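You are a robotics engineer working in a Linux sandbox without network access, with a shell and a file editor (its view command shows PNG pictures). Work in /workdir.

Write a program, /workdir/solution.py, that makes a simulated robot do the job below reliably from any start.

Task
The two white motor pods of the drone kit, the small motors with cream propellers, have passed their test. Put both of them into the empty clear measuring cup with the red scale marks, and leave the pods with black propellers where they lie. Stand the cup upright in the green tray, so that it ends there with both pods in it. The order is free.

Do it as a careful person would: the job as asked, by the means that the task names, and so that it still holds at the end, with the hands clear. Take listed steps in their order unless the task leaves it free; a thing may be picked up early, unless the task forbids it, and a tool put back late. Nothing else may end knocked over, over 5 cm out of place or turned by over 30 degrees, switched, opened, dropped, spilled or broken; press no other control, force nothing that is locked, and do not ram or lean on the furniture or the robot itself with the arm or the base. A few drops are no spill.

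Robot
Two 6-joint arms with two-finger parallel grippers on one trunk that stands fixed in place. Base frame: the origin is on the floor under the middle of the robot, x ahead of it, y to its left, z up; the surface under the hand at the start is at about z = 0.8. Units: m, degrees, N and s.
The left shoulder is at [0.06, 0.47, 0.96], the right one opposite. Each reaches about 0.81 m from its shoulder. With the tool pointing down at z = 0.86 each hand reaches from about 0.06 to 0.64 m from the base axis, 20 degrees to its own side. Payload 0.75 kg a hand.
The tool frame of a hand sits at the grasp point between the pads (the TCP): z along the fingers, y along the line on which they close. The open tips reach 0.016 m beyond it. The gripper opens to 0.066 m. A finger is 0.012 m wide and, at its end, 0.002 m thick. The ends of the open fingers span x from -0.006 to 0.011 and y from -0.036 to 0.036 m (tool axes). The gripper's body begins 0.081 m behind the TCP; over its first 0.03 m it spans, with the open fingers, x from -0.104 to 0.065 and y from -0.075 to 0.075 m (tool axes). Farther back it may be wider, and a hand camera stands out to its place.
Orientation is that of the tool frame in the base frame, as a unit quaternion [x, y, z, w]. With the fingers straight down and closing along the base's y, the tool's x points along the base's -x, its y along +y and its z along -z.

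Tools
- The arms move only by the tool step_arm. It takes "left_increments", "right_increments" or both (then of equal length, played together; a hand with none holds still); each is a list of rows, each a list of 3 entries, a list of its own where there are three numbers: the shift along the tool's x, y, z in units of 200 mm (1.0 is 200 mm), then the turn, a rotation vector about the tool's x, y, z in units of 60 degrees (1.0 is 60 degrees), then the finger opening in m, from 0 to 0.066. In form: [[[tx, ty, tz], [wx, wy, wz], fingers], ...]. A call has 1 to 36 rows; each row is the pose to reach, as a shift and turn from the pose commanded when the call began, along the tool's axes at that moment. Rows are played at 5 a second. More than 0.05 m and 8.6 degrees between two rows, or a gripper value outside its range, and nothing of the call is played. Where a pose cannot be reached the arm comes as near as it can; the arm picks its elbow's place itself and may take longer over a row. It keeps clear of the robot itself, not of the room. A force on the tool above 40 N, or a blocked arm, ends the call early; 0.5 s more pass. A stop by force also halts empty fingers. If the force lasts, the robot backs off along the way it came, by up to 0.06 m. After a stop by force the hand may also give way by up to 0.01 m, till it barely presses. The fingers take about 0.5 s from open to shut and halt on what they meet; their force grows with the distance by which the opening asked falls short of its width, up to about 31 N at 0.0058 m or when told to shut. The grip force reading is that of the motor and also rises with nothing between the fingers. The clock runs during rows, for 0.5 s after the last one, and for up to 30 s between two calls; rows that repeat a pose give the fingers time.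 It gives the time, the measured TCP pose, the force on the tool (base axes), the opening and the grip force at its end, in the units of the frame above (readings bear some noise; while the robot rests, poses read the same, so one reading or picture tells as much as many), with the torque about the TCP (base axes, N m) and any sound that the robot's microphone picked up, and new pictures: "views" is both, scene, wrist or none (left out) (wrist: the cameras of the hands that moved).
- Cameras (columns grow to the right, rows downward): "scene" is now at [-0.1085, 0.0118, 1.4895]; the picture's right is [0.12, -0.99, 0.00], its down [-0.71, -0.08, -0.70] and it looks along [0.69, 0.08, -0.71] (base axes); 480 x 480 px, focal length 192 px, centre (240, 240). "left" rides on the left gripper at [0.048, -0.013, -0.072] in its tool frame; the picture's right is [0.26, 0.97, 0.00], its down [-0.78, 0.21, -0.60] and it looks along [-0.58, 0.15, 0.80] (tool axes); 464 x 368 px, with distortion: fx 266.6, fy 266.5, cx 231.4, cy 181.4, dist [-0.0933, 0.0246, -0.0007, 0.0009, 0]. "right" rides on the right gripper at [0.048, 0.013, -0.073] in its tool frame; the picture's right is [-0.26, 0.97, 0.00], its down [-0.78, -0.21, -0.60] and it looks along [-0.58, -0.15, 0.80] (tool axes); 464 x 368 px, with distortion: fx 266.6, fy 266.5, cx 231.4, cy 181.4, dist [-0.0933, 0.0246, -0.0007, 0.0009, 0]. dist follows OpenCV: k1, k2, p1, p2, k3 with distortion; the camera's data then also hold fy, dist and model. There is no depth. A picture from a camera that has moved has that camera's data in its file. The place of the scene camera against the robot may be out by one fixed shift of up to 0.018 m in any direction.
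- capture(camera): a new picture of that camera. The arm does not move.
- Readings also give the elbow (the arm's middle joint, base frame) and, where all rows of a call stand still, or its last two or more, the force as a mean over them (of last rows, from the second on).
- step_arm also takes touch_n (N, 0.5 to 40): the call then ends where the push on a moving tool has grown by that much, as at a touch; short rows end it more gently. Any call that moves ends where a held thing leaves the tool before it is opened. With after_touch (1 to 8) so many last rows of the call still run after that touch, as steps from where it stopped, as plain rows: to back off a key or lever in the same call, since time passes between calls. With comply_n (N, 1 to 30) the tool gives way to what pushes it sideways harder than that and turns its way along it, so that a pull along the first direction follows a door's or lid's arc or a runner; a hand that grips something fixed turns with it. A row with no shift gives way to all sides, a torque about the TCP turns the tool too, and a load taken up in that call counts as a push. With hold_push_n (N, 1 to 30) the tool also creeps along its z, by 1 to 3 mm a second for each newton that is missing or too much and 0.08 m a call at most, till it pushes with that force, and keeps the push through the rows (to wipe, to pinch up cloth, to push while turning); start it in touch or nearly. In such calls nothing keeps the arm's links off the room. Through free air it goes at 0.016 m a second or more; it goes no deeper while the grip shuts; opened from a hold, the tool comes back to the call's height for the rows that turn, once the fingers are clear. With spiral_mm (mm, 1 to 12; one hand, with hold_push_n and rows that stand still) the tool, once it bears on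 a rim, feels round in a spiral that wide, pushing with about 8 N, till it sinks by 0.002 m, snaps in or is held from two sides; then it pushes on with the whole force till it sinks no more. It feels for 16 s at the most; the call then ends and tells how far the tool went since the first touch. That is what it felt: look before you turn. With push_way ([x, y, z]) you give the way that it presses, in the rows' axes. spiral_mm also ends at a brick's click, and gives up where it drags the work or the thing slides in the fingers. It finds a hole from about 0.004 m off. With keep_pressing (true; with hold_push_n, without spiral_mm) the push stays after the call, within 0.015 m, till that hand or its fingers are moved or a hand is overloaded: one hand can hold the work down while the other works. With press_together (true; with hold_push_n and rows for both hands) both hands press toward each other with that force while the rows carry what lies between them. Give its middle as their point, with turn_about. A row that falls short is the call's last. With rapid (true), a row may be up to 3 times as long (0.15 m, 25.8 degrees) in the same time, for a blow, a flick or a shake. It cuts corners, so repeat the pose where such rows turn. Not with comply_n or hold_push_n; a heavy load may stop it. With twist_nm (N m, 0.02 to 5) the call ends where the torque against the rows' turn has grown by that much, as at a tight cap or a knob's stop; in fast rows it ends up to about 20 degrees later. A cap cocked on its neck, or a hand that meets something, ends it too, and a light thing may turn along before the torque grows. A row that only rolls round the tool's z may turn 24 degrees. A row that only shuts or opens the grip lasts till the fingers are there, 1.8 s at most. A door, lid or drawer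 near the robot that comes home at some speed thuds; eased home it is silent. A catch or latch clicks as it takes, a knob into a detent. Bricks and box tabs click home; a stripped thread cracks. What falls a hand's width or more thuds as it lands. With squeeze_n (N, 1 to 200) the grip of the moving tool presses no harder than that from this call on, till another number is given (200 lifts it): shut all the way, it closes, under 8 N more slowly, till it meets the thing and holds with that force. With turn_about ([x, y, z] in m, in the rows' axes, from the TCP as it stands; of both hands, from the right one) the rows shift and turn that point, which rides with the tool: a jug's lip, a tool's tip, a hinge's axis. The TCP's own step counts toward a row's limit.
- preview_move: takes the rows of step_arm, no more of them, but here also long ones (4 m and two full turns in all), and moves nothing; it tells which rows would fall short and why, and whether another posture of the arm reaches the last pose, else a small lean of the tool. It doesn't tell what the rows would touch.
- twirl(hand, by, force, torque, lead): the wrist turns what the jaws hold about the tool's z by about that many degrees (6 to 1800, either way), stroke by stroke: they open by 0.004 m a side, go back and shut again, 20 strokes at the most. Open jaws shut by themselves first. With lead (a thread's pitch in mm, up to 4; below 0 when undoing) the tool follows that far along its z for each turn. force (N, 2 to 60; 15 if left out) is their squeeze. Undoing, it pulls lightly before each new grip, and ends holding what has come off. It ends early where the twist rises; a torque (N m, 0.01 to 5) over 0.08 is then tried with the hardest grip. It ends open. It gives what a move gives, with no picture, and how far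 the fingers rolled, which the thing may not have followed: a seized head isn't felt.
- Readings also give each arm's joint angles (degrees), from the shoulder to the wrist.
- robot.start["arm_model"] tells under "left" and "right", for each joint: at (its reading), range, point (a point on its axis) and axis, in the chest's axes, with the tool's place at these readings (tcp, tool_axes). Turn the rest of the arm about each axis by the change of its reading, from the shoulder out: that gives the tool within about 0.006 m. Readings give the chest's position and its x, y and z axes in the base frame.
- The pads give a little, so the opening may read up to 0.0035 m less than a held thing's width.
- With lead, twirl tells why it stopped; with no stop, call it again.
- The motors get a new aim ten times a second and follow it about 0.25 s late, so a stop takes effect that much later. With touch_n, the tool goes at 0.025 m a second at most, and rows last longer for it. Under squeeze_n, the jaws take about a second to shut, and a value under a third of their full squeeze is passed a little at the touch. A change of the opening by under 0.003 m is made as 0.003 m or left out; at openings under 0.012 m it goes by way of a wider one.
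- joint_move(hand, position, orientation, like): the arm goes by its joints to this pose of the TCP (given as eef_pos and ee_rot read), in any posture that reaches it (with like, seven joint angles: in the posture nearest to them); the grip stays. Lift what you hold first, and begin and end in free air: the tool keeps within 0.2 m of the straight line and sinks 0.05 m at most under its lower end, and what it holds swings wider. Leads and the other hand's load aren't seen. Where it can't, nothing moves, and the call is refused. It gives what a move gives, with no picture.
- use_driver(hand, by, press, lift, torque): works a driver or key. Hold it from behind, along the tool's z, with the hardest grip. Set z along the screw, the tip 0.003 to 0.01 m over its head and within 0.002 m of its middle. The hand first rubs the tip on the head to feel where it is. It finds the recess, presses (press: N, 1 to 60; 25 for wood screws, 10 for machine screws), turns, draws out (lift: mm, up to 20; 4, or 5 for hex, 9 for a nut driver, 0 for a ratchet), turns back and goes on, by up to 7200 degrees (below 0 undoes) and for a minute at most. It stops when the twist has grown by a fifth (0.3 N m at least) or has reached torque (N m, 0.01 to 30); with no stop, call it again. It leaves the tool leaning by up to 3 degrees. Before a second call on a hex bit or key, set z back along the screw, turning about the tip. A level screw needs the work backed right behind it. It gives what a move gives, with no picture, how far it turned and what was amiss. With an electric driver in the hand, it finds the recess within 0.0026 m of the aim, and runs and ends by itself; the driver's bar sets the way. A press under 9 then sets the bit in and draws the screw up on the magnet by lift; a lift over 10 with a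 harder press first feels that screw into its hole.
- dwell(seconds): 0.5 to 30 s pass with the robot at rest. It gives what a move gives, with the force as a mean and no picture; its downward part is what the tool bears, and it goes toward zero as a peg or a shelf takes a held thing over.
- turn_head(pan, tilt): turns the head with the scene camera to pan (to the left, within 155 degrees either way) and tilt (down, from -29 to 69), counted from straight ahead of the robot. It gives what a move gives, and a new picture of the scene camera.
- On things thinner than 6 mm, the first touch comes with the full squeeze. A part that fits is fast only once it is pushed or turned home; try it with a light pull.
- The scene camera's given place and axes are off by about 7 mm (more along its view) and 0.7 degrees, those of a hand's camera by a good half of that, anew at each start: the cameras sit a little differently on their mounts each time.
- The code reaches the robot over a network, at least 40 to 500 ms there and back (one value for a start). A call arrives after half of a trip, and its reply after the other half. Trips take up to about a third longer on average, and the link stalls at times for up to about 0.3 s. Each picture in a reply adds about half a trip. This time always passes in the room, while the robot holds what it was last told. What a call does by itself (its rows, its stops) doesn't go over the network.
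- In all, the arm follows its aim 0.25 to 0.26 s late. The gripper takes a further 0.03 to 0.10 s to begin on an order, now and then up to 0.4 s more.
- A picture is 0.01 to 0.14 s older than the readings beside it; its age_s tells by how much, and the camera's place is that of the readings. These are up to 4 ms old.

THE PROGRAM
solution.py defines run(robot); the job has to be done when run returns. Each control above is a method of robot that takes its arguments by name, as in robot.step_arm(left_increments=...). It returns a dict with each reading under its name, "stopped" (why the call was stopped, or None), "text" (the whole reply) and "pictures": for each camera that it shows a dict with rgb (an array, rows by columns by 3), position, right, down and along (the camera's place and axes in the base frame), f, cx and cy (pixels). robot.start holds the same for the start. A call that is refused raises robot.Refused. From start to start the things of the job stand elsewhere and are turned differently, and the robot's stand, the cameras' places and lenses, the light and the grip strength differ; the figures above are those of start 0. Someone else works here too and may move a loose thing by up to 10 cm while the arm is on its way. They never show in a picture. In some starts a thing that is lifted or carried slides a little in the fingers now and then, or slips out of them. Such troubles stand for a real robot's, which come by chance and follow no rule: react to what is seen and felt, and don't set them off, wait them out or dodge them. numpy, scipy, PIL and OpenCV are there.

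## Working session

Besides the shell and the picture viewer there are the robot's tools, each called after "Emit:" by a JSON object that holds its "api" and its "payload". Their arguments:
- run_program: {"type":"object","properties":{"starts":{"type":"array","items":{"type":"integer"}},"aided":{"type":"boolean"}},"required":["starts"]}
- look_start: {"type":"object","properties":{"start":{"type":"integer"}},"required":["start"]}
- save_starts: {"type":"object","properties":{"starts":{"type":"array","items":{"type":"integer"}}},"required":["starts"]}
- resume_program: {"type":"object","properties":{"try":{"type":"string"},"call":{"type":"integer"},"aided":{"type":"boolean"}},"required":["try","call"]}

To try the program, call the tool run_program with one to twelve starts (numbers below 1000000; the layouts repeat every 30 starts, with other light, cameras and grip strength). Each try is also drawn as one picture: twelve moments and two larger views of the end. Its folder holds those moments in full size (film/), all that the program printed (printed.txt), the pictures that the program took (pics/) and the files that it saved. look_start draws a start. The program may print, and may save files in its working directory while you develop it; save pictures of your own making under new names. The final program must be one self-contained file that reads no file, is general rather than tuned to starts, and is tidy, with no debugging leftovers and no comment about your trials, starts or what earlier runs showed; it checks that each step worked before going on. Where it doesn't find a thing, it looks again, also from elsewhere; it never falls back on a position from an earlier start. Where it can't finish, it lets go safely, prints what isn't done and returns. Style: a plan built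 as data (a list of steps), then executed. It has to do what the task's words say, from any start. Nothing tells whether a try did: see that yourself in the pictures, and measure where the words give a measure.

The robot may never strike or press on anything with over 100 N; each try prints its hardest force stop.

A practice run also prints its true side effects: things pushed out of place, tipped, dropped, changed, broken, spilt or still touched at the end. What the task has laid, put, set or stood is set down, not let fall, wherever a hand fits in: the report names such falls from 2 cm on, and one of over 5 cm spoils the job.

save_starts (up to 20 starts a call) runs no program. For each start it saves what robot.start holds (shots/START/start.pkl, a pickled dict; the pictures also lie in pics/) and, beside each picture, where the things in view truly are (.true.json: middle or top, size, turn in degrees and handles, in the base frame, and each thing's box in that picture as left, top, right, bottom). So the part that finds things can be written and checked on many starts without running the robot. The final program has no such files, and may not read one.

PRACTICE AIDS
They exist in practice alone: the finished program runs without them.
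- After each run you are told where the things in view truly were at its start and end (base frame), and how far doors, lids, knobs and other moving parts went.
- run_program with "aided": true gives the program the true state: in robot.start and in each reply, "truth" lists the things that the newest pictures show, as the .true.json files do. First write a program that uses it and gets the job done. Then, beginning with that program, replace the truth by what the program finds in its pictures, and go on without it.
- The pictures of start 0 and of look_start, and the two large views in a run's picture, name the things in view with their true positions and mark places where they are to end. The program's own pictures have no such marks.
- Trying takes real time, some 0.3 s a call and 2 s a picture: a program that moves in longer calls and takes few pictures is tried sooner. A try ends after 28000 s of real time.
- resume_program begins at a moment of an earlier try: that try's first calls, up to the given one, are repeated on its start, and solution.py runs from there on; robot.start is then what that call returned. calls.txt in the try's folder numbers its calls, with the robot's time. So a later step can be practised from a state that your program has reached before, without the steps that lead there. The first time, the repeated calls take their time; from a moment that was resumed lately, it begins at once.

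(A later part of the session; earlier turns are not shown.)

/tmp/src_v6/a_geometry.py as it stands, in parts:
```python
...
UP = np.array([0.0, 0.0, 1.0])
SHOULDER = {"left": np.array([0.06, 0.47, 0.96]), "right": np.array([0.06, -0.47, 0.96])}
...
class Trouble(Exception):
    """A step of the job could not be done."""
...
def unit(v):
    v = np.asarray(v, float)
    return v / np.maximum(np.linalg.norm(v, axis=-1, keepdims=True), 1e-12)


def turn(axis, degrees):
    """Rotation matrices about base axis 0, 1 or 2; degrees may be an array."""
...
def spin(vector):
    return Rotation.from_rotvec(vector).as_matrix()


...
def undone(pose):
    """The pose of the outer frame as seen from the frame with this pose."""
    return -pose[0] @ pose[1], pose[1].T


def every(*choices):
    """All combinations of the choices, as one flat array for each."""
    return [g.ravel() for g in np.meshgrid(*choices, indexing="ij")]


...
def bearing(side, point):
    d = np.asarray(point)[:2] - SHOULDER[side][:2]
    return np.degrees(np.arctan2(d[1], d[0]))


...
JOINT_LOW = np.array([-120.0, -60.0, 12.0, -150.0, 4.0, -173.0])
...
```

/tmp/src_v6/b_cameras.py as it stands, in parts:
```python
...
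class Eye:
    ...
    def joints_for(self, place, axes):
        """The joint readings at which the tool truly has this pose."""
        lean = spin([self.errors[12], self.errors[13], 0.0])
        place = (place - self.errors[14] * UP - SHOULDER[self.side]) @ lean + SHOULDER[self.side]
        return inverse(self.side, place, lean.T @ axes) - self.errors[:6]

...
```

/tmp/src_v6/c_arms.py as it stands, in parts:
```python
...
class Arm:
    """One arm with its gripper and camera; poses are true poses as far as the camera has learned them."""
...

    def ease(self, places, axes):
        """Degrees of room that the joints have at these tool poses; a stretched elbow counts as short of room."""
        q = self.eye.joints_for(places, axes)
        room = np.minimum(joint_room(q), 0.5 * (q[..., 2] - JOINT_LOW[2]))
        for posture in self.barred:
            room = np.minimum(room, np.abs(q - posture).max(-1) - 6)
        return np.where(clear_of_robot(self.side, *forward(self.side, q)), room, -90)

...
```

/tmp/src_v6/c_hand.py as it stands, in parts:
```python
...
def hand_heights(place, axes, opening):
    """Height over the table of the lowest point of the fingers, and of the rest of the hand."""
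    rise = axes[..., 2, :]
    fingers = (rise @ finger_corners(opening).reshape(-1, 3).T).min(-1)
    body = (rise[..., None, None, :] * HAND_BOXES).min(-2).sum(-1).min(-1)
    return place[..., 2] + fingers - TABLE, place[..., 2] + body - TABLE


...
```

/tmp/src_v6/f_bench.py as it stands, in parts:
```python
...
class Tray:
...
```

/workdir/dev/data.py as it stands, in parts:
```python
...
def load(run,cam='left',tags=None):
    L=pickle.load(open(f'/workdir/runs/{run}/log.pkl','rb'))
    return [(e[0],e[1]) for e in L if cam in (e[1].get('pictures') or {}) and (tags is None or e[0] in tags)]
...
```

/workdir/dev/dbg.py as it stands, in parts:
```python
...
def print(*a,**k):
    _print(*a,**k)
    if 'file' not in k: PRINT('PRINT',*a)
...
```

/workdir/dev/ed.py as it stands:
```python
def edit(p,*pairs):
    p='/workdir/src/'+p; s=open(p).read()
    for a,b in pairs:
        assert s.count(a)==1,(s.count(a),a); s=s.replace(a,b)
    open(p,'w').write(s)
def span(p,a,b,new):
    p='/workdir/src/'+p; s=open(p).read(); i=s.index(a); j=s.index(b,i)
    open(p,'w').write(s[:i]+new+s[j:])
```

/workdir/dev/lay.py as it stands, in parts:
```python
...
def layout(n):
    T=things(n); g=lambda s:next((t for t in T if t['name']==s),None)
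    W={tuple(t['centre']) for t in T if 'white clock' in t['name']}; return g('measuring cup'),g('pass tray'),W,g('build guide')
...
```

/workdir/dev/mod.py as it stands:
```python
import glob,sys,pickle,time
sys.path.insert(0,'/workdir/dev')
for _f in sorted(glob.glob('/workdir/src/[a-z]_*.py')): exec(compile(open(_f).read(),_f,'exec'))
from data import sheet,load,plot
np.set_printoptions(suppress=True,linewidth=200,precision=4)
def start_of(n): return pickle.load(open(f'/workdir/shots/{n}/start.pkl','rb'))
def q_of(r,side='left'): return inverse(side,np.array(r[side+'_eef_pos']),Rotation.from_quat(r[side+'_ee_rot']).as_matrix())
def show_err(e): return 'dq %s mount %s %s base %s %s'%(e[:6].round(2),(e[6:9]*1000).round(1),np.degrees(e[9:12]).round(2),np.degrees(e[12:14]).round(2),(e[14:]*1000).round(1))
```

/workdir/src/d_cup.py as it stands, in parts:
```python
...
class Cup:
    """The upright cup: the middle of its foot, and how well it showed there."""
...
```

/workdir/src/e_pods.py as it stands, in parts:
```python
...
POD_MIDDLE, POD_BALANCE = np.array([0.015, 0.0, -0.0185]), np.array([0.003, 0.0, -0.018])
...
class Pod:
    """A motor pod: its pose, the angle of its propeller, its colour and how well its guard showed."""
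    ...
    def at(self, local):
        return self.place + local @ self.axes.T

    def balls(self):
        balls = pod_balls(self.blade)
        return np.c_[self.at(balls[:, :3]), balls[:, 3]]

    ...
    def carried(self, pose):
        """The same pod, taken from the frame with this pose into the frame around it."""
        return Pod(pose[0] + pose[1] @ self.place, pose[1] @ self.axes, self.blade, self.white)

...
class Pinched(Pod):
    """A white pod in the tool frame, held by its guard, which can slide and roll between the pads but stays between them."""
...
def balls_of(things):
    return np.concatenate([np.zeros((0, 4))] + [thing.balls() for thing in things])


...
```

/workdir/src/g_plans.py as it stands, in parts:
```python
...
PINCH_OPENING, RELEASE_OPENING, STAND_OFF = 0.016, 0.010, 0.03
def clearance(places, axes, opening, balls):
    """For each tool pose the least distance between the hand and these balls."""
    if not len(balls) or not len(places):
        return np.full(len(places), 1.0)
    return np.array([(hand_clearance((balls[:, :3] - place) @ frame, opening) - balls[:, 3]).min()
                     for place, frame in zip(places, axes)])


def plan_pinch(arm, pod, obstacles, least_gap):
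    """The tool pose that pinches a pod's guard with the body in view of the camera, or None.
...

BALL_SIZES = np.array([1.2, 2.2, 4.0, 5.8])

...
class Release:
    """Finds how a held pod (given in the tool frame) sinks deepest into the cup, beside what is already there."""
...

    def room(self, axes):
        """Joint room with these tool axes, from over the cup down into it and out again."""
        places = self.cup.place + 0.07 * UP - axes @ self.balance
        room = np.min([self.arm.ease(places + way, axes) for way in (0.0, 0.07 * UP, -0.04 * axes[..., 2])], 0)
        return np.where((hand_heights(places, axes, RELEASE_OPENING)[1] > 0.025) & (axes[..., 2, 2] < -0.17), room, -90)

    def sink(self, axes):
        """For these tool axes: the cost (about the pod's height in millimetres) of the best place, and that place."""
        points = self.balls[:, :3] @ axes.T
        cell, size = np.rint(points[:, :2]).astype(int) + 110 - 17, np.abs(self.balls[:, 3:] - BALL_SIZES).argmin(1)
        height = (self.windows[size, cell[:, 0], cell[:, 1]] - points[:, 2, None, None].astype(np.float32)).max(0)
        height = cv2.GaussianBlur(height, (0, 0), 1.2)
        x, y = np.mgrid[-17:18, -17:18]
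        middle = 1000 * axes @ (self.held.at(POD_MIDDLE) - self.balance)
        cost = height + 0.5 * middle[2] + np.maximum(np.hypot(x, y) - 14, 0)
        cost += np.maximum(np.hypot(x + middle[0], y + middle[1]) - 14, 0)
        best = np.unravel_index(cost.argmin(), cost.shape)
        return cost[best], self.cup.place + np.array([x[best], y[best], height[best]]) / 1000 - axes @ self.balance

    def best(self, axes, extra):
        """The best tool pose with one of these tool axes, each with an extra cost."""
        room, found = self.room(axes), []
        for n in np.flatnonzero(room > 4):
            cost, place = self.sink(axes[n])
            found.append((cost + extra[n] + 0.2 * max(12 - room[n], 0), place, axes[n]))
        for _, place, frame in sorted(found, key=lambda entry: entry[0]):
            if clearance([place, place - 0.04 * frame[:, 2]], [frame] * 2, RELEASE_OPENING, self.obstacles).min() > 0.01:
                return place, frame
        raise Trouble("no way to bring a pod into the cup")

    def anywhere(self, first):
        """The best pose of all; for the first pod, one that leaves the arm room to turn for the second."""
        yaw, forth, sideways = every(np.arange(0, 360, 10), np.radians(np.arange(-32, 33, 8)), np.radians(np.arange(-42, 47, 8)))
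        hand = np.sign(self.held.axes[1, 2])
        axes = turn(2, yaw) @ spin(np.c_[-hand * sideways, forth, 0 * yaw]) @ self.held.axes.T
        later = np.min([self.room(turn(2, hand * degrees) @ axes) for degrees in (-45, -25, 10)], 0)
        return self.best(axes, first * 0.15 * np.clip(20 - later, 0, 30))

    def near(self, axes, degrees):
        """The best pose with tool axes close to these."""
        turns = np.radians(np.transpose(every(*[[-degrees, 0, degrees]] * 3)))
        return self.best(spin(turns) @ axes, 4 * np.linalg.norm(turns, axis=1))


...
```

```bash
cd /workdir/dev; cat k8.py; cat lay.py | head -30
```

```text
# release quality with the cup at its start place vs. standing in the tray
from mod import *
import lay
class R: start=start_of(0)
arm=Arm(R,'left')
N=pickle.load(open('../runs/020_start37/eye.pkl','rb'))['notes']; pods0=[v[2] for n,v in N if v[0]=='pods at' and v[2]][0]
b0=np.array(lay.layout(7)[3]['centre']); E=pickle.load(open('../runs/020_start37/eye.pkl','rb'))
for n in range(int(sys.argv[1]),30,2):
    c,t,W,b=lay.layout(n); sh=np.array(b['centre'])-b0 if b else np.zeros(3); sh[2]=0
    pods=[Pod(p['place']+sh,p['axes'],p['blade'],p['white']) for p in pods0]; W=sorted((p for p in pods if p.white),key=lambda p:p.place[0])
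    held=[]
    for i,p in enumerate(W):
        pin=plan_pinch(arm,p,balls_of([q for q in pods if q not in W[:i+1]]),.0005) or plan_pinch(arm,p,balls_of([q for q in pods if q not in W[:i+1]]),-.003)
        held.append(Pinched(p.carried(undone(pin))))
    out=[]
    for tag,pl in (('cup',np.r_[c['centre'][:2],.8] if c else None),('tray',np.r_[t['centre'][:2],.803])):
        if pl is None: out.append(tag+' ?'); continue
        cup=Cup(pl,1); cont=[]; s=tag+' d %.2f'%np.linalg.norm((pl-SHOULDER['left'])[:2]); ob=Tray(np.r_[t['centre'][:2],.8],t['yaw'],1).balls()
        try:
            for h in held:
                R_=Release(arm,h,cup,cont,ob); P,T=R_.anywhere(not cont); p=h.carried((P,T))
                s+=' | mid %s up %.2f room %2.0f'%(((p.at(POD_MIDDLE)-pl)*1000).round(),p.axes[2,2],R_.room(T))
                if not cont:
                    # settle: like the logged first pods
                    x=unit(p.axes[:,0]*[1,1,0]); z=unit(UP-.1*x); x=unit(x-z*(x@z)); A=np.array([x,np.cross(z,x),z]).T
                    p=Pod(pl+np.array([0,0,.082])-.0125*x*[1,1,0],A,p.blade,True)
                cont.append(p)
        except Trouble as e: s+=' XX'
        out.append(s)
    print(n,'  ##  '.join(out),flush=True)
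from mod import *
import json
def things(n):
    T=[]
    for f in glob.glob(f'/workdir/shots/{n}/pics/*.true.json'): T+=json.load(open(f))['things']
    return T
def layout(n):
    T=things(n); g=lambda s:next((t for t in T if t['name']==s),None)
    W={tuple(t['centre']) for t in T if 'white clock' in t['name']}; return g('measuring cup'),g('pass tray'),W,g('build guide')
if __name__=='__main__':
  for n in range(30):
    c,t,W,b=layout(n); d=lambda o:round(float(np.linalg.norm(np.array(o['centre'][:2])-SHOULDER['left'][:2])),2)
    print(n,'cup',c and c['centre'][:2],c and d(c),'tray',t['centre'][:2],d(t),t['yaw'],'shift',b and (np.array(b['centre'][:2])-[.56,.24]).round(2),'bright',int(start_of(n)['pictures']['left']['rgb'].mean()))
```

```bash
cd /workdir/dev; python - <<'EOF'
from ed import *
span('g_plans.py',"    def room(self, axes):","    def sink(self",'''    def room(self, axes, places=None):
        """Joint room with these tool axes, from over the cup down into it and out again; fine moves need a bent elbow."""
        places = self.cup.place + 0.07 * UP - axes @ self.balance if places is None else places
        room = np.min([self.arm.ease(places + way, axes, FINE_ELBOW) for way in (0.0, 0.05 * UP, -0.04 * axes[..., 2])], 0)
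        return np.where((hand_heights(places, axes, RELEASE_OPENING)[1] > 0.025) & (axes[..., 2, 2] < -0.17), room, -90)

''')
span('g_plans.py',"        room, found = self.room(axes), []","        raise Trouble(\"no way to bring a pod",'''        near = self.room(axes) > -2
        if near.any():
            axes, (costs, places) = axes[near], map(np.array, zip(*map(self.sink, axes[near])))
            room = self.room(axes, places)
            costs = costs + extra[near] + 0.06 * np.maximum(12 - room, 0) ** 2
            for n in sorted(np.flatnonzero(room > 0), key=costs.__getitem__):
                way_out = [places[n], places[n] - 0.04 * axes[n, :, 2]]
                if clearance(way_out, [axes[n]] * 2, RELEASE_OPENING, self.obstacles).min() > 0.01:
                    return places[n], axes[n]
''')
edit('g_plans.py',("BALL_SIZES = np.array([1.2, 2.2, 4.0, 5.8])","BALL_SIZES, FINE_ELBOW = np.array([1.2, 2.2, 4.0, 5.8]), 32.0"))
edit('c_arms.py',("    def ease(self, places, axes):","    def ease(self, places, axes, least_elbow=JOINT_LOW[2]):"),("0.5 * (q[..., 2] - JOINT_LOW[2]))","0.5 * (q[..., 2] - least_elbow))"))
EOF
cat > k20.py <<'EOF'
# release quality at the tray
from mod import *
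import lay,mod
class R: start=start_of(0)
arm=Arm(R,'left')
N=pickle.load(open('../runs/020_start37/eye.pkl','rb'))['notes']; pods0=[v[2] for n,v in N if v[0]=='pods at' and v[2]][0]
b0=np.array(lay.layout(7)[3]['centre'])
for n in eval(sys.argv[1]):
    c,t,W,b=lay.layout(n); sh=np.array(b['centre'])-b0 if b else np.zeros(3); sh[2]=0
    pods=[Pod(p['place']+sh,p['axes'],p['blade'],p['white']) for p in pods0]; W=sorted((p for p in pods if p.white),key=lambda p:p.place[0])
    held=[]
    for i,p in enumerate(W):
        pin=plan_pinch(arm,p,balls_of([q for q in pods if q not in W[:i+1]]),.0005) or plan_pinch(arm,p,balls_of([q for q in pods if q not in W[:i+1]]),-.003)
        held.append(Pinched(p.carried(undone(pin))))
    out=[]
    for off in eval(sys.argv[2]):
        pl=np.r_[t['centre'][:2],.803]; pl=pl+off*unit((SHOULDER['left']-pl)*[1,1,0])
        cup=Cup(pl,1); cont=[]; s='d %.2f'%np.linalg.norm((pl-SHOULDER['left'])[:2]); ob=Tray(np.r_[t['centre'][:2],.8],t['yaw'],1).balls()
        try:
            for h in held:
                t0=time.time(); R_=Release(arm,h,cup,cont,ob); P,T=R_.anywhere(not cont); p=h.carried((P,T)); q=arm.eye.joints_for(P,T)
                s+=' | %+d z%3.0f up %.2f q %3.0f %3.0f %4.0f %.1fs'%(np.sign(h.axes[1,2]),(p.at(POD_MIDDLE)-pl)[2]*1000,p.axes[2,2],q[1],q[2],q[5],time.time()-t0)
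                if not cont:
                    x=unit(p.axes[:,0]*[1,1,0]); z=unit(UP-.1*x); x=unit(x-z*(x@z)); A=np.array([x,np.cross(z,x),z]).T
                    p=Pod(pl+np.array([0,0,.082])-.0125*x*[1,1,0],A,p.blade,True)
                cont.append(p)
        except Trouble as e: s+=' XX'
        out.append(s)
    print('%2d'%n,' ## '.join(out),flush=True)
EOF
(python k20.py "[3,4,9,11,12,13]" "[0,.012]" > /tmp/o1 &  python k20.py "[15,16,25,27,28,7]" "[0,.012]" > /tmp/o2; wait); cat /tmp/o1 /tmp/o2
```

```text
 3 d 0.68 | +1 z 67 up 0.97 q  43  87  129 0.7s | +1 z 87 up 0.91 q  42  88  150 0.7s ## d 0.67 | +1 z 67 up 0.97 q  41  90  127 0.7s | +1 z 87 up 0.91 q  40  91  148 0.7s
 4 d 0.70 | +1 z 67 up 0.97 q  53  67   35 0.7s | +1 z 79 up 0.97 q  44  82  133 0.7s ## d 0.69 | +1 z 67 up 0.97 q  51  71   39 0.7s | +1 z 79 up 0.97 q  42  86  131 1.3s
 9 d 0.68 | +1 z 67 up 0.97 q  41  90   59 0.8s | +1 z 80 up 0.97 q  52  66  153 1.1s ## d 0.66 | +1 z 67 up 0.97 q  47  79   35 0.7s | +1 z 79 up 0.97 q  50  71  150 0.8s
11 d 0.74 | +1 z 67 up 0.97 q  51  70   47 0.7s | +1 z 86 up 0.84 q  52  67   69 0.8s ## d 0.73 | +1 z 67 up 0.97 q  49  75   51 0.7s | +1 z 86 up 0.84 q  50  72   72 0.7s
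12 d 0.66 | +1 z 67 up 0.97 q  42  90  136 0.7s | +1 z 81 up 0.97 q  58  53  159 0.8s ## d 0.65 | +1 z 67 up 0.96 q  38  96  126 0.7s | +1 z 81 up 0.97 q  55  59  156 0.8s
13 d 0.71 | +1 z 67 up 0.97 q  53  66   31 0.7s | +1 z 79 up 0.97 q  50  69  149 0.7s ## d 0.70 | +1 z 67 up 0.97 q  51  70   34 0.7s | +1 z 79 up 0.97 q  54  62  156 0.7s
15 d 0.73 | +1 z 67 up 0.97 q  50  73   45 0.7s | +1 z 81 up 0.97 q  55  60  157 0.8s ## d 0.71 | +1 z 67 up 0.97 q  48  77   49 0.7s | +1 z 81 up 0.97 q  52  65  153 0.7s
16 d 0.68 | +1 z 67 up 0.97 q  43  87  134 0.7s | +1 z 81 up 0.97 q  53  62  155 0.8s ## d 0.67 | +1 z 67 up 0.97 q  42  91  132 1.0s | +1 z 81 up 0.97 q  51  67  153 0.9s
25 d 0.71 | +1 z 67 up 0.97 q  48  77  138 0.7s | +1 z 86 up 0.84 q  45  82  152 1.3s ## d 0.70 | +1 z 67 up 0.97 q  57  58   24 0.6s | +1 z 79 up 0.97 q  48  74  145 0.7s
27 d 0.70 | +1 z 67 up 0.97 q  57  58   21 0.8s | +1 z 79 up 0.97 q  54  61  156 0.9s ## d 0.69 | +1 z 67 up 0.97 q  55  63   24 0.6s | +1 z 79 up 0.97 q  52  66  153 0.7s
28 d 0.69 | +1 z 67 up 0.97 q  53  66  154 0.7s | +1 z 83 up 0.96 q  53  64   14 0.7s ## d 0.68 | +1 z 67 up 0.97 q  42  88  130 0.7s | +1 z 87 up 0.91 q  42  89  151 0.7s
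 7 d 0.65 | +1 z 67 up 0.97 q  45  84   39 0.7s | +1 z 79 up 0.97 q  49  72  150 0.7s ## d 0.64 | +1 z 67 up 0.97 q  39  95  130 0.7s | +1 z 87 up 0.84 q  36 100  151 0.7s
```

```bash
cd /workdir/dev; cat > k21.py <<'EOF'
from mod import *
import lay,mod
class R: start=start_of(0)
arm=Arm(R,'left')
N=pickle.load(open('../runs/020_start37/eye.pkl','rb'))['notes']; pods0=[v[2] for n,v in N if v[0]=='pods at' and v[2]][0]
b0=np.array(lay.layout(7)[3]['centre'])
for n in eval(sys.argv[1]):
    c,t,W,b=lay.layout(n); sh=np.array(b['centre'])-b0 if b else np.zeros(3); sh[2]=0
    pods=[Pod(p['place']+sh,p['axes'],p['blade'],p['white']) for p in pods0]; W=sorted((p for p in pods if p.white),key=lambda p:p.place[0])
    held=[]
    for i,p in enumerate(W):
        pin=plan_pinch(arm,p,balls_of([q for q in pods if q not in W[:i+1]]),.0005) or plan_pinch(arm,p,balls_of([q for q in pods if q not in W[:i+1]]),-.003)
        held.append(Pinched(p.carried(undone(pin))))
    pl=np.r_[t['centre'][:2],.803]; cup=Cup(pl,1); ob=Tray(np.r_[t['centre'][:2],.8],t['yaw'],1).balls(); B=bearing('left',pl)
    yawof=lambda p:(np.degrees(np.arctan2(p.axes[1,0],p.axes[0,0]))-B+180)%360-180
    R1=Release(arm,held[0],cup,[],ob); P,T=R1.anywhere(True); print(n,'chosen first yaw %.0f'%yawof(held[0].carried((P,T))),'pinched',[h.pinched for h in held],'blades',[h.blade for h in held])
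    yaw,forth,sideways=every(np.arange(0,360,10),np.radians(np.arange(-32,33,8)),np.radians(np.arange(-42,47,8)))
    axes=turn(2,yaw)@spin(np.c_[-sideways,forth,0*yaw])@held[0].axes.T; room=R1.room(axes)
    for y in range(0,360,10):
        m=(yaw==y)&(room>4)
        if not m.any(): continue
        try: P,T=R1.best(axes[m],np.zeros(m.sum()))
        except Trouble: continue
        p=held[0].carried((P,T)); z1=(p.at(POD_MIDDLE)-pl)[2]*1000
        if z1>72: continue
        x=unit(p.axes[:,0]*[1,1,0]); z=unit(UP-.1*x); x=unit(x-z*(x@z)); A=np.array([x,np.cross(z,x),z]).T; p=Pod(pl+np.array([0,0,.082])-.0125*x*[1,1,0],A,p.blade,True)
        e1=arm.eye.joints_for(P,T)[2]; P,T=Release(arm,held[1],cup,[p],ob).anywhere(False); p2=held[1].carried((P,T))
        print('   yaw1 %4.0f z1 %.0f elb %3.0f | rel %4.0f z2 %.0f up %.2f elb %.0f'%(yawof(p),z1,e1,yawof(p2)-yawof(p),(p2.at(POD_MIDDLE)-pl)[2]*1000,p2.axes[2,2],arm.eye.joints_for(P,T)[2]),flush=True)
EOF
(python k21.py "[3,11]" > /tmp/o1 &  python k21.py "[28]" > /tmp/o2; wait); cat /tmp/o1 /tmp/o2
```

```text
3 chosen first yaw -110 pinched [np.float64(-48.0), np.float64(-48.0)] blades [-32.0, 58.0]
   yaw1 -151 z1 68 elb  42 | rel  102 z2 83 up 0.96 elb 50
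   yaw1 -141 z1 67 elb  61 | rel   59 z2 82 up 0.93 elb 83
   yaw1 -130 z1 67 elb  70 | rel   58 z2 83 up 0.93 elb 75
   yaw1 -120 z1 67 elb  80 | rel   58 z2 83 up 0.93 elb 63
   yaw1 -110 z1 67 elb  87 | rel   -9 z2 87 up 0.91 elb 88
   yaw1 -100 z1 70 elb  87 | rel  -19 z2 87 up 0.91 elb 87
   yaw1  -80 z1 70 elb  87 | rel  -70 z2 80 up 0.97 elb 55
   yaw1  -70 z1 67 elb  85 | rel  -70 z2 80 up 0.97 elb 70
   yaw1  -60 z1 67 elb  78 | rel  -80 z2 79 up 0.97 elb 70
   yaw1  -50 z1 67 elb  66 | rel  -90 z2 79 up 0.97 elb 70
   yaw1  -40 z1 67 elb  50 | rel  -90 z2 79 up 0.97 elb 81
11 chosen first yaw -76 pinched [np.float64(-48.0), np.float64(-48.0)] blades [-32.0, 58.0]
   yaw1 -137 z1 67 elb  39 | rel   59 z2 82 up 0.93 elb 60
   yaw1 -127 z1 68 elb  58 | rel   49 z2 83 up 0.93 elb 61
   yaw1 -116 z1 67 elb  63 | rel   29 z2 84 up 0.96 elb 73
   yaw1 -106 z1 67 elb  70 | rel   40 z2 85 up 0.97 elb 54
   yaw1  -95 z1 71 elb  68 | rel   23 z2 88 up 0.82 elb 65
   yaw1  -76 z1 67 elb  70 | rel    2 z2 86 up 0.84 elb 67
   yaw1  -66 z1 67 elb  63 | rel  -60 z2 81 up 0.97 elb 64
   yaw1  -56 z1 67 elb  51 | rel  -70 z2 80 up 0.97 elb 64
28 chosen first yaw -132 pinched [np.float64(-48.0), np.float64(-48.0)] blades [-32.0, 58.0]
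   yaw1 -154 z1 71 elb  37 | rel  103 z2 82 up 0.96 elb 50
   yaw1 -143 z1 68 elb  57 | rel   60 z2 83 up 0.96 elb 83
   yaw1 -132 z1 67 elb  66 | rel   69 z2 83 up 0.96 elb 64
   yaw1 -122 z1 67 elb  77 | rel   49 z2 84 up 0.96 elb 76
   yaw1 -112 z1 67 elb  84 | rel   -9 z2 87 up 0.91 elb 85
   yaw1 -102 z1 70 elb  85 | rel   -8 z2 86 up 0.84 elb 89
   yaw1  -82 z1 70 elb  85 | rel  -71 z2 81 up 0.96 elb 54
   yaw1  -72 z1 67 elb  84 | rel  -70 z2 80 up 0.97 elb 66
   yaw1  -62 z1 67 elb  77 | rel  -80 z2 79 up 0.97 elb 66
   yaw1  -52 z1 67 elb  66 | rel  -90 z2 79 up 0.97 elb 66
   yaw1  -42 z1 67 elb  50 | rel  -90 z2 79 up 0.97 elb 77
```

```bash
cd /workdir/dev; sed -i 's/for degrees in (-45, -25, 10)\], 0)/for degrees in LATER], 0)/; s/first \* 0.15 \* np.clip(20 - later, 0, 30)/first * LW * np.clip(LT - later, 0, 30)/' ../src/g_plans.py; cat > k22.py <<'EOF'
from mod import *
import lay,mod
class R: start=start_of(0)
arm=Arm(R,'left')
N=pickle.load(open('../runs/020_start37/eye.pkl','rb'))['notes']; pods0=[v[2] for n,v in N if v[0]=='pods at' and v[2]][0]
b0=np.array(lay.layout(7)[3]['centre']); VAR=eval(sys.argv[2])
for n in eval(sys.argv[1]):
    c,t,W,b=lay.layout(n)
    if t is None: continue
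    sh=np.array(b['centre'])-b0 if b else np.zeros(3); sh[2]=0
    pods=[Pod(p['place']+sh,p['axes'],p['blade'],p['white']) for p in pods0]; W=sorted((p for p in pods if p.white),key=lambda p:p.place[0])
    held=[]
    for i,p in enumerate(W):
        pin=plan_pinch(arm,p,balls_of([q for q in pods if q not in W[:i+1]]),.0005) or plan_pinch(arm,p,balls_of([q for q in pods if q not in W[:i+1]]),-.003)
        held.append(Pinched(p.carried(undone(pin))))
    pl=np.r_[t['centre'][:2],.803]; cup=Cup(pl,1); ob=Tray(np.r_[t['centre'][:2],.8],t['yaw'],1).balls(); B=bearing('left',pl); s='%2d d%.2f'%(n,np.linalg.norm((pl-SHOULDER['left'])[:2]))
    yawof=lambda p:(np.degrees(np.arctan2(p.axes[1,0],p.axes[0,0]))-B+180)%360-180
    for mod.LATER,mod.LW,mod.LT in VAR:
        P,T=Release(arm,held[0],cup,[],ob).anywhere(True); p=held[0].carried((P,T)); z1=(p.at(POD_MIDDLE)-pl)[2]*1000
        x=unit(p.axes[:,0]*[1,1,0]); z=unit(UP-.1*x); x=unit(x-z*(x@z)); A=np.array([x,np.cross(z,x),z]).T; p=Pod(pl+np.array([0,0,.082])-.0125*x*[1,1,0],A,p.blade,True)
        e1=arm.eye.joints_for(P,T)[2]; P,T=Release(arm,held[1],cup,[p],ob).anywhere(False); p2=held[1].carried((P,T))
        s+=' | y%4.0f z%.0f e%3.0f r%4.0f z%.0f e%3.0f'%(yawof(p),z1,e1,yawof(p2)-yawof(p),(p2.at(POD_MIDDLE)-pl)[2]*1000,arm.eye.joints_for(P,T)[2])
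    print(s,flush=True)
EOF
V="[((-60,-40),.3,14),((-75,-45),.3,14),((-90,-60),.2,14)]"; (python k22.py "[3,4,11,12,13,15,16,5]" "$V" > /tmp/o1 &  python k22.py "[25,27,28,0,14,19,22,2]" "$V" > /tmp/o2; wait); cat /tmp/o1 /tmp/o2
```

```text
 3 d0.68 | y -70 z67 e 85 r -70 z80 e 70 | y -60 z67 e 78 r -80 z79 e 70 | y -50 z67 e 66 r -90 z79 e 70
 4 d0.70 | y -42 z67 e 76 r -90 z79 e 74 | y -43 z67 e 75 r -89 z79 e 74 | y -22 z67 e 52 r-100 z79 e 82
11 d0.74 | y -67 z68 e 64 r -70 z81 e 56 | y -56 z67 e 51 r -70 z80 e 64 | y-106 z67 e 70 r  40 z85 e 54
12 d0.66 | y -56 z67 e 93 r -90 z79 e 70 | y -47 z67 e 86 r -89 z79 e 82 | y -36 z67 e 78 r -90 z79 e 90
13 d0.71 | y -62 z68 e 74 r -69 z80 e 69 | y -52 z67 e 65 r -79 z79 e 69 | y -41 z67 e 52 r -90 z79 e 69
15 d0.73 | y -64 z67 e 65 r -70 z80 e 61 | y -65 z68 e 66 r -69 z80 e 61 | y -54 z67 e 53 r -80 z79 e 61
16 d0.68 | y -46 z67 e 86 r -90 z79 e 76 | y -36 z67 e 78 r -90 z79 e 85 | y -26 z67 e 68 r -90 z79 e 91
 5 d0.52 | y-105 z67 e125 r 280 z80 e 61 | y -55 z67 e122 r -90 z79 e110 | y -45 z67 e115 r -90 z79 e118
25 d0.71 | y -62 z68 e 75 r -69 z80 e 70 | y -51 z67 e 66 r -80 z79 e 70 | y -42 z67 e 50 r -89 z79 e 70
27 d0.70 | y -71 z67 e 79 r -70 z80 e 61 | y -61 z67 e 70 r -80 z79 e 61 | y -52 z67 e 56 r -89 z79 e 61
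28 d0.69 | y -72 z67 e 84 r -70 z80 e 66 | y -62 z67 e 77 r -80 z79 e 66 | y -52 z67 e 66 r -90 z79 e 66
 0 d0.64 | y -74 z67 e 99 r -80 z79 e 67 | y -74 z67 e 99 r -80 z79 e 67 | y -54 z67 e 85 r -90 z79 e 80
14 d0.52 | y -98 z67 e127 r 270 z79 e 58 | y -58 z67 e128 r -90 z79 e108 | y -48 z67 e122 r -90 z79 e117
19 d0.64 | y -49 z67 e 97 r -90 z79 e 85 | y -49 z67 e 97 r -90 z79 e 85 | y -29 z67 e 79 r -90 z79 e101
22 d0.54 | y-112 z67 e122 r 290 z80 e 57 | y -72 z67 e122 r -90 z79 e 87 | y -62 z67 e117 r -90 z79 e 98
 2 d0.61 | y -49 z67 e103 r -90 z79 e 93 | y -49 z67 e103 r -90 z79 e 93 | y -39 z67 e 96 r -90 z79 e101
```

```bash
cd /workdir; cat src/g_plans.py; cat dev/mk.sh; ls runs | tail -20
```

```text
# ---------------------------------------------------------------- choosing grasps and releases

PINCH_OPENING, RELEASE_OPENING, STAND_OFF = 0.016, 0.010, 0.03


def clearance(places, axes, opening, balls):
    """For each tool pose the least distance between the hand and these balls."""
    if not len(balls) or not len(places):
        return np.full(len(places), 1.0)
    return np.array([(hand_clearance((balls[:, :3] - place) @ frame, opening) - balls[:, 3]).min()
                     for place, frame in zip(places, axes)])


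def plan_pinch(arm, pod, obstacles, least_gap):
    """The tool pose that pinches a pod's guard with the body in view of the camera, or None.

    Best is one end of the guard, taken squarely. Fingers that come askew turn the pod into line as they shut.
    """
    end, where, slant, depth, skew = every([-1, 1], [0, 45, 48, 51], np.arange(10, 181, 5), [0.004, 0.005, 0.006],
                                           np.arange(-36, 37, 12))
    ahead, closing = turn(2, -end * slant)[..., 0], -end[:, None] * UP
    square = pod.axes @ np.stack([np.cross(closing, ahead), closing, ahead], -1)
    axes, pinched = turn(2, skew) @ square, pod.at(guard_arc(end * where))
    places = pinched + (depth - TIP)[:, None] * axes[..., 2]
    fingers, body = hand_heights(places, axes, PINCH_OPENING)
    appeal = 500 * depth - 0.15 * np.minimum(np.abs(where - 48), 12) - 0.044 * np.abs(slant - 90) - 0.25 * np.abs(skew)
    fine = np.flatnonzero((fingers > 0.003) & (body > 0.025) & (axes[:, 2, 2] < -0.1) & ((where > 0) | (slant > 130)))
    room = np.min([arm.ease(places[fine] + way, axes[fine]) for way in (0.0, -STAND_OFF * axes[fine, :, 2], 0.07 * UP)], 0)
    appeal[fine] += 0.25 * np.minimum(room, 16)
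    best, best_score = None, -np.inf
    for n in sorted(fine[room > 3], key=lambda n: -appeal[n]):
        if appeal[n] + 8 < best_score:
            break
        shut = pinched[n] + (depth[n] - TIP) * square[n, :, 2]
        own = min(clearance([places[n]], [axes[n]], PINCH_OPENING, pod.balls())[0],
                  clearance([shut], [square[n]], 0.003, pod.balls()[25:])[0])
        way_in = places[n] - np.linspace(0, STAND_OFF, 3)[:, None] * axes[n, :, 2]
        others = clearance(way_in, [axes[n]] * 3, PINCH_OPENING, obstacles).min()
        score = appeal[n] + 1000 * min(others, 0.005) + 1500 * min(own, 0.002)
        if others > least_gap and own > -0.002 and score > best_score:
            best, best_score = (places[n], axes[n]), score
    return best


def plan_lift(pod, obstacles):
    """The upward direction in which a pod comes free of its neighbours best."""
    azimuth, tilt = every(np.arange(0, 360, 30), [0, 12, 24, 36])
    ways = (turn(2, azimuth) @ turn(1, tilt))[..., 2]
    if not len(obstacles):
        return UP
    balls, tree = pod.balls(), cKDTree(obstacles[:, :3])
    apart, nearest = tree.query(balls[:, :3] + ways[:, None, None] * np.linspace(0.003, 0.045, 15)[:, None, None])
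    gaps = (apart - balls[:, 3] - obstacles[nearest, 3]).min(-1)
    return ways[np.argmax(np.minimum(gaps, 0.004).mean(1) - 0.00002 * tilt)]


BALL_SIZES, FINE_ELBOW = np.array([1.2, 2.2, 4.0, 5.8]), 32.0


def rest_heights(contents):
    """For balls of each size, on a millimetre grid round the cup's axis: the height at which they come to rest."""
    x, y = np.meshgrid(np.arange(-110, 111.0), np.arange(-110, 111.0), indexing="ij")
    out, maps = np.hypot(x, y), []
    foot, rim, top = 1000 * (CUP_FOOT - CUP_WALL), 1000 * (CUP_RIM - CUP_WALL), 1000 * CUP_HEIGHT
    for size in BALL_SIZES + 0.5:
        on_rim = top + 0.8 * np.sqrt(np.maximum(size ** 2 - np.maximum(np.abs(out - rim - 0.5) - 0.5, 0) ** 2, 0))
        height = np.where(out < rim - size, (out + size - foot) * top / (rim - foot), np.where(out < rim + 1 + size, on_rim, 0))
        for ball in contents:
            overlap = (size + ball[3]) ** 2 - (x - ball[0]) ** 2 - (y - ball[1]) ** 2
            height = np.where(overlap > 0, np.maximum(height, ball[2] + 0.8 * np.sqrt(np.abs(overlap))), height)
        maps.append(height)
    return np.array(maps, np.float32)


class Release:
    """Finds how a held pod (given in the tool frame) sinks deepest into the cup, beside what is already there."""

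    def __init__(self, arm, held, cup, contents, obstacles):
        self.arm, self.held, self.cup, self.obstacles = arm, held, cup, obstacles
        heights = rest_heights(1000 * (balls_of(contents) - np.r_[cup.place, 0]))
        self.windows = np.lib.stride_tricks.sliding_window_view(heights, (35, 35), (1, 2))
        back, across, side = every([0.001, 0.004, 0.007, 0.01, 0.014, 0.018, 0.024], np.linspace(-1, 1, 5), [-1, 1])
        half, outer = (np.interp(back, FINGER[:, 0], FINGER[:, n]) for n in (1, 3))
        fingers = np.c_[across * (half - 0.001), side * (RELEASE_OPENING / 2 + outer - 0.0014), TIP - back, 0 * back + 0.0012]
        self.balance = held.at(POD_BALANCE)
        self.balls = 1000 * (np.r_[held.balls(), fingers] - np.r_[self.balance, 0])

    def room(self, axes, places=None):
        """Joint room with these tool axes, from over the cup down into it and out again; fine moves need a bent elbow."""
        places = self.cup.place + 0.07 * UP - axes @ self.balance if places is None else places
        room = np.min([self.arm.ease(places + way, axes, FINE_ELBOW) for way in (0.0, 0.05 * UP, -0.04 * axes[..., 2])], 0)
        return np.where((hand_heights(places, axes, RELEASE_OPENING)[1] > 0.025) & (axes[..., 2, 2] < -0.17), room, -90)

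    def sink(self, axes):
        """For these tool axes: the cost (about the pod's height in millimetres) of the best place, and that place."""
        points = self.balls[:, :3] @ axes.T
        cell, size = np.rint(points[:, :2]).astype(int) + 110 - 17, np.abs(self.balls[:, 3:] - BALL_SIZES).argmin(1)
        height = (self.windows[size, cell[:, 0], cell[:, 1]] - points[:, 2, None, None].astype(np.float32)).max(0)
        height = cv2.GaussianBlur(height, (0, 0), 1.2)
        x, y = np.mgrid[-17:18, -17:18]
        middle = 1000 * axes @ (self.held.at(POD_MIDDLE) - self.balance)
        cost = height + 0.5 * middle[2] + np.maximum(np.hypot(x, y) - 14, 0)
        cost += np.maximum(np.hypot(x + middle[0], y + middle[1]) - 14, 0)
        best = np.unravel_index(cost.argmin(), cost.shape)
        return cost[best], self.cup.place + np.array([x[best], y[best], height[best]]) / 1000 - axes @ self.balance

    def best(self, axes, extra):
        """The best tool pose with one of these tool axes, each with an extra cost."""
        near = self.room(axes) > -2
        if near.any():
            axes, (costs, places) = axes[near], map(np.array, zip(*map(self.sink, axes[near])))
            room = self.room(axes, places)
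            costs = costs + extra[near] + 0.06 * np.maximum(12 - room, 0) ** 2
            for n in sorted(np.flatnonzero(room > 0), key=costs.__getitem__):
                way_out = [places[n], places[n] - 0.04 * axes[n, :, 2]]
                if clearance(way_out, [axes[n]] * 2, RELEASE_OPENING, self.obstacles).min() > 0.01:
                    return places[n], axes[n]
        raise Trouble("no way to bring a pod into the cup")

    def anywhere(self, first):
        """The best pose of all; for the first pod, one that leaves the arm room to turn for the second."""
        yaw, forth, sideways = every(np.arange(0, 360, 10), np.radians(np.arange(-32, 33, 8)), np.radians(np.arange(-42, 47, 8)))
        hand = np.sign(self.held.axes[1, 2])
        axes = turn(2, yaw) @ spin(np.c_[-hand * sideways, forth, 0 * yaw]) @ self.held.axes.T
        later = np.min([self.room(turn(2, hand * degrees) @ axes) for degrees in LATER], 0)
        return self.best(axes, first * LW * np.clip(LT - later, 0, 30))

    def near(self, axes, degrees):
        """The best pose with tool axes close to these."""
        turns = np.radians(np.transpose(every(*[[-degrees, 0, degrees]] * 3)))
        return self.best(spin(turns) @ axes, 4 * np.linalg.norm(turns, axis=1))


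CUP_LIFT = TRAY_HEIGHT + 0.016


def plan_carry(arm, cup, goal, contents, obstacles, walls):
    """Tool poses that take the cup from the side and set it down at the goal, turned as suits the arm."""
    height, tilt, roll, azimuth = every([0.04, 0.046, 0.052], np.arange(35, 76, 5), [0, 180], np.arange(0, 360, 10))
    axes = tool_axes(azimuth, tilt, roll)
    ends = [place + height[:, None] * UP for place in (cup.place, goal)]
    rooms = [np.min([arm.ease(places + way, axes) for way in (0.0, CUP_LIFT * UP, -0.06 * axes[..., 2])], 0) for places in ends]
    rooms[0][hand_heights(ends[0], axes, WIDE_OPEN)[1] < 0.012] = -90
    own, found = balls_of([cup] + contents), []
    for n in np.flatnonzero(rooms[0] > 4):
        way_in = ends[0][n] - np.arange(0, 0.07, 0.015)[:, None] * axes[n, :, 2]
        gap = min(clearance(way_in, [axes[n]] * 5, WIDE_OPEN, np.r_[own, obstacles]).min(),
                  clearance(way_in[:1], [axes[n]], 2 * cup_radius(height[n]), balls_of(contents))[0] + 0.001)
        for m in range(n - n % 36, n - n % 36 + 36):
            turned = abs((azimuth[m] - azimuth[n] + 180) % 360 - 180)
            if gap > -0.001 and rooms[1][m] > 2 and turned <= 90:
                score = 2000 * min(gap, 0.004) + 0.3 * min(rooms[0][n], 15) + 0.4 * min(rooms[1][m], 15) + 100 * height[n]
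                found.append((score - 0.02 * turned, n, m))
    for _, n, m in sorted(found, reverse=True)[:3000]:
        start, end = (ends[0][n] + CUP_LIFT * UP, axes[n]), (ends[1][m] + CUP_LIFT * UP, axes[m])
        way = arm.eye.joints_for(*between(start, end, np.linspace(0, 1, 40)))
        if joint_room(way).min() > 2 and np.abs(np.diff(way, axis=0)).max() < 9:
            if clearance([ends[1][m]], [axes[m]], WIDE_OPEN, walls)[0] > 0.004:
                return (ends[0][n], axes[n]), (ends[1][m], axes[m])
    raise Trouble("no way to carry the cup to the tray")
#!/bin/sh
cd /workdir/dev; cat ../src/[a-y]_*.py xlib.py "$@" > ../solution.py
029_start33
029_start39
029_start4
029_start55
029_start56
029_start8
030_start0
030_start1
030_start18
030_start2
030_start3
030_start4
030_start5
031_start70
031_start72
031_start73
031_start74
031_start75
031_start76
031_start88
```

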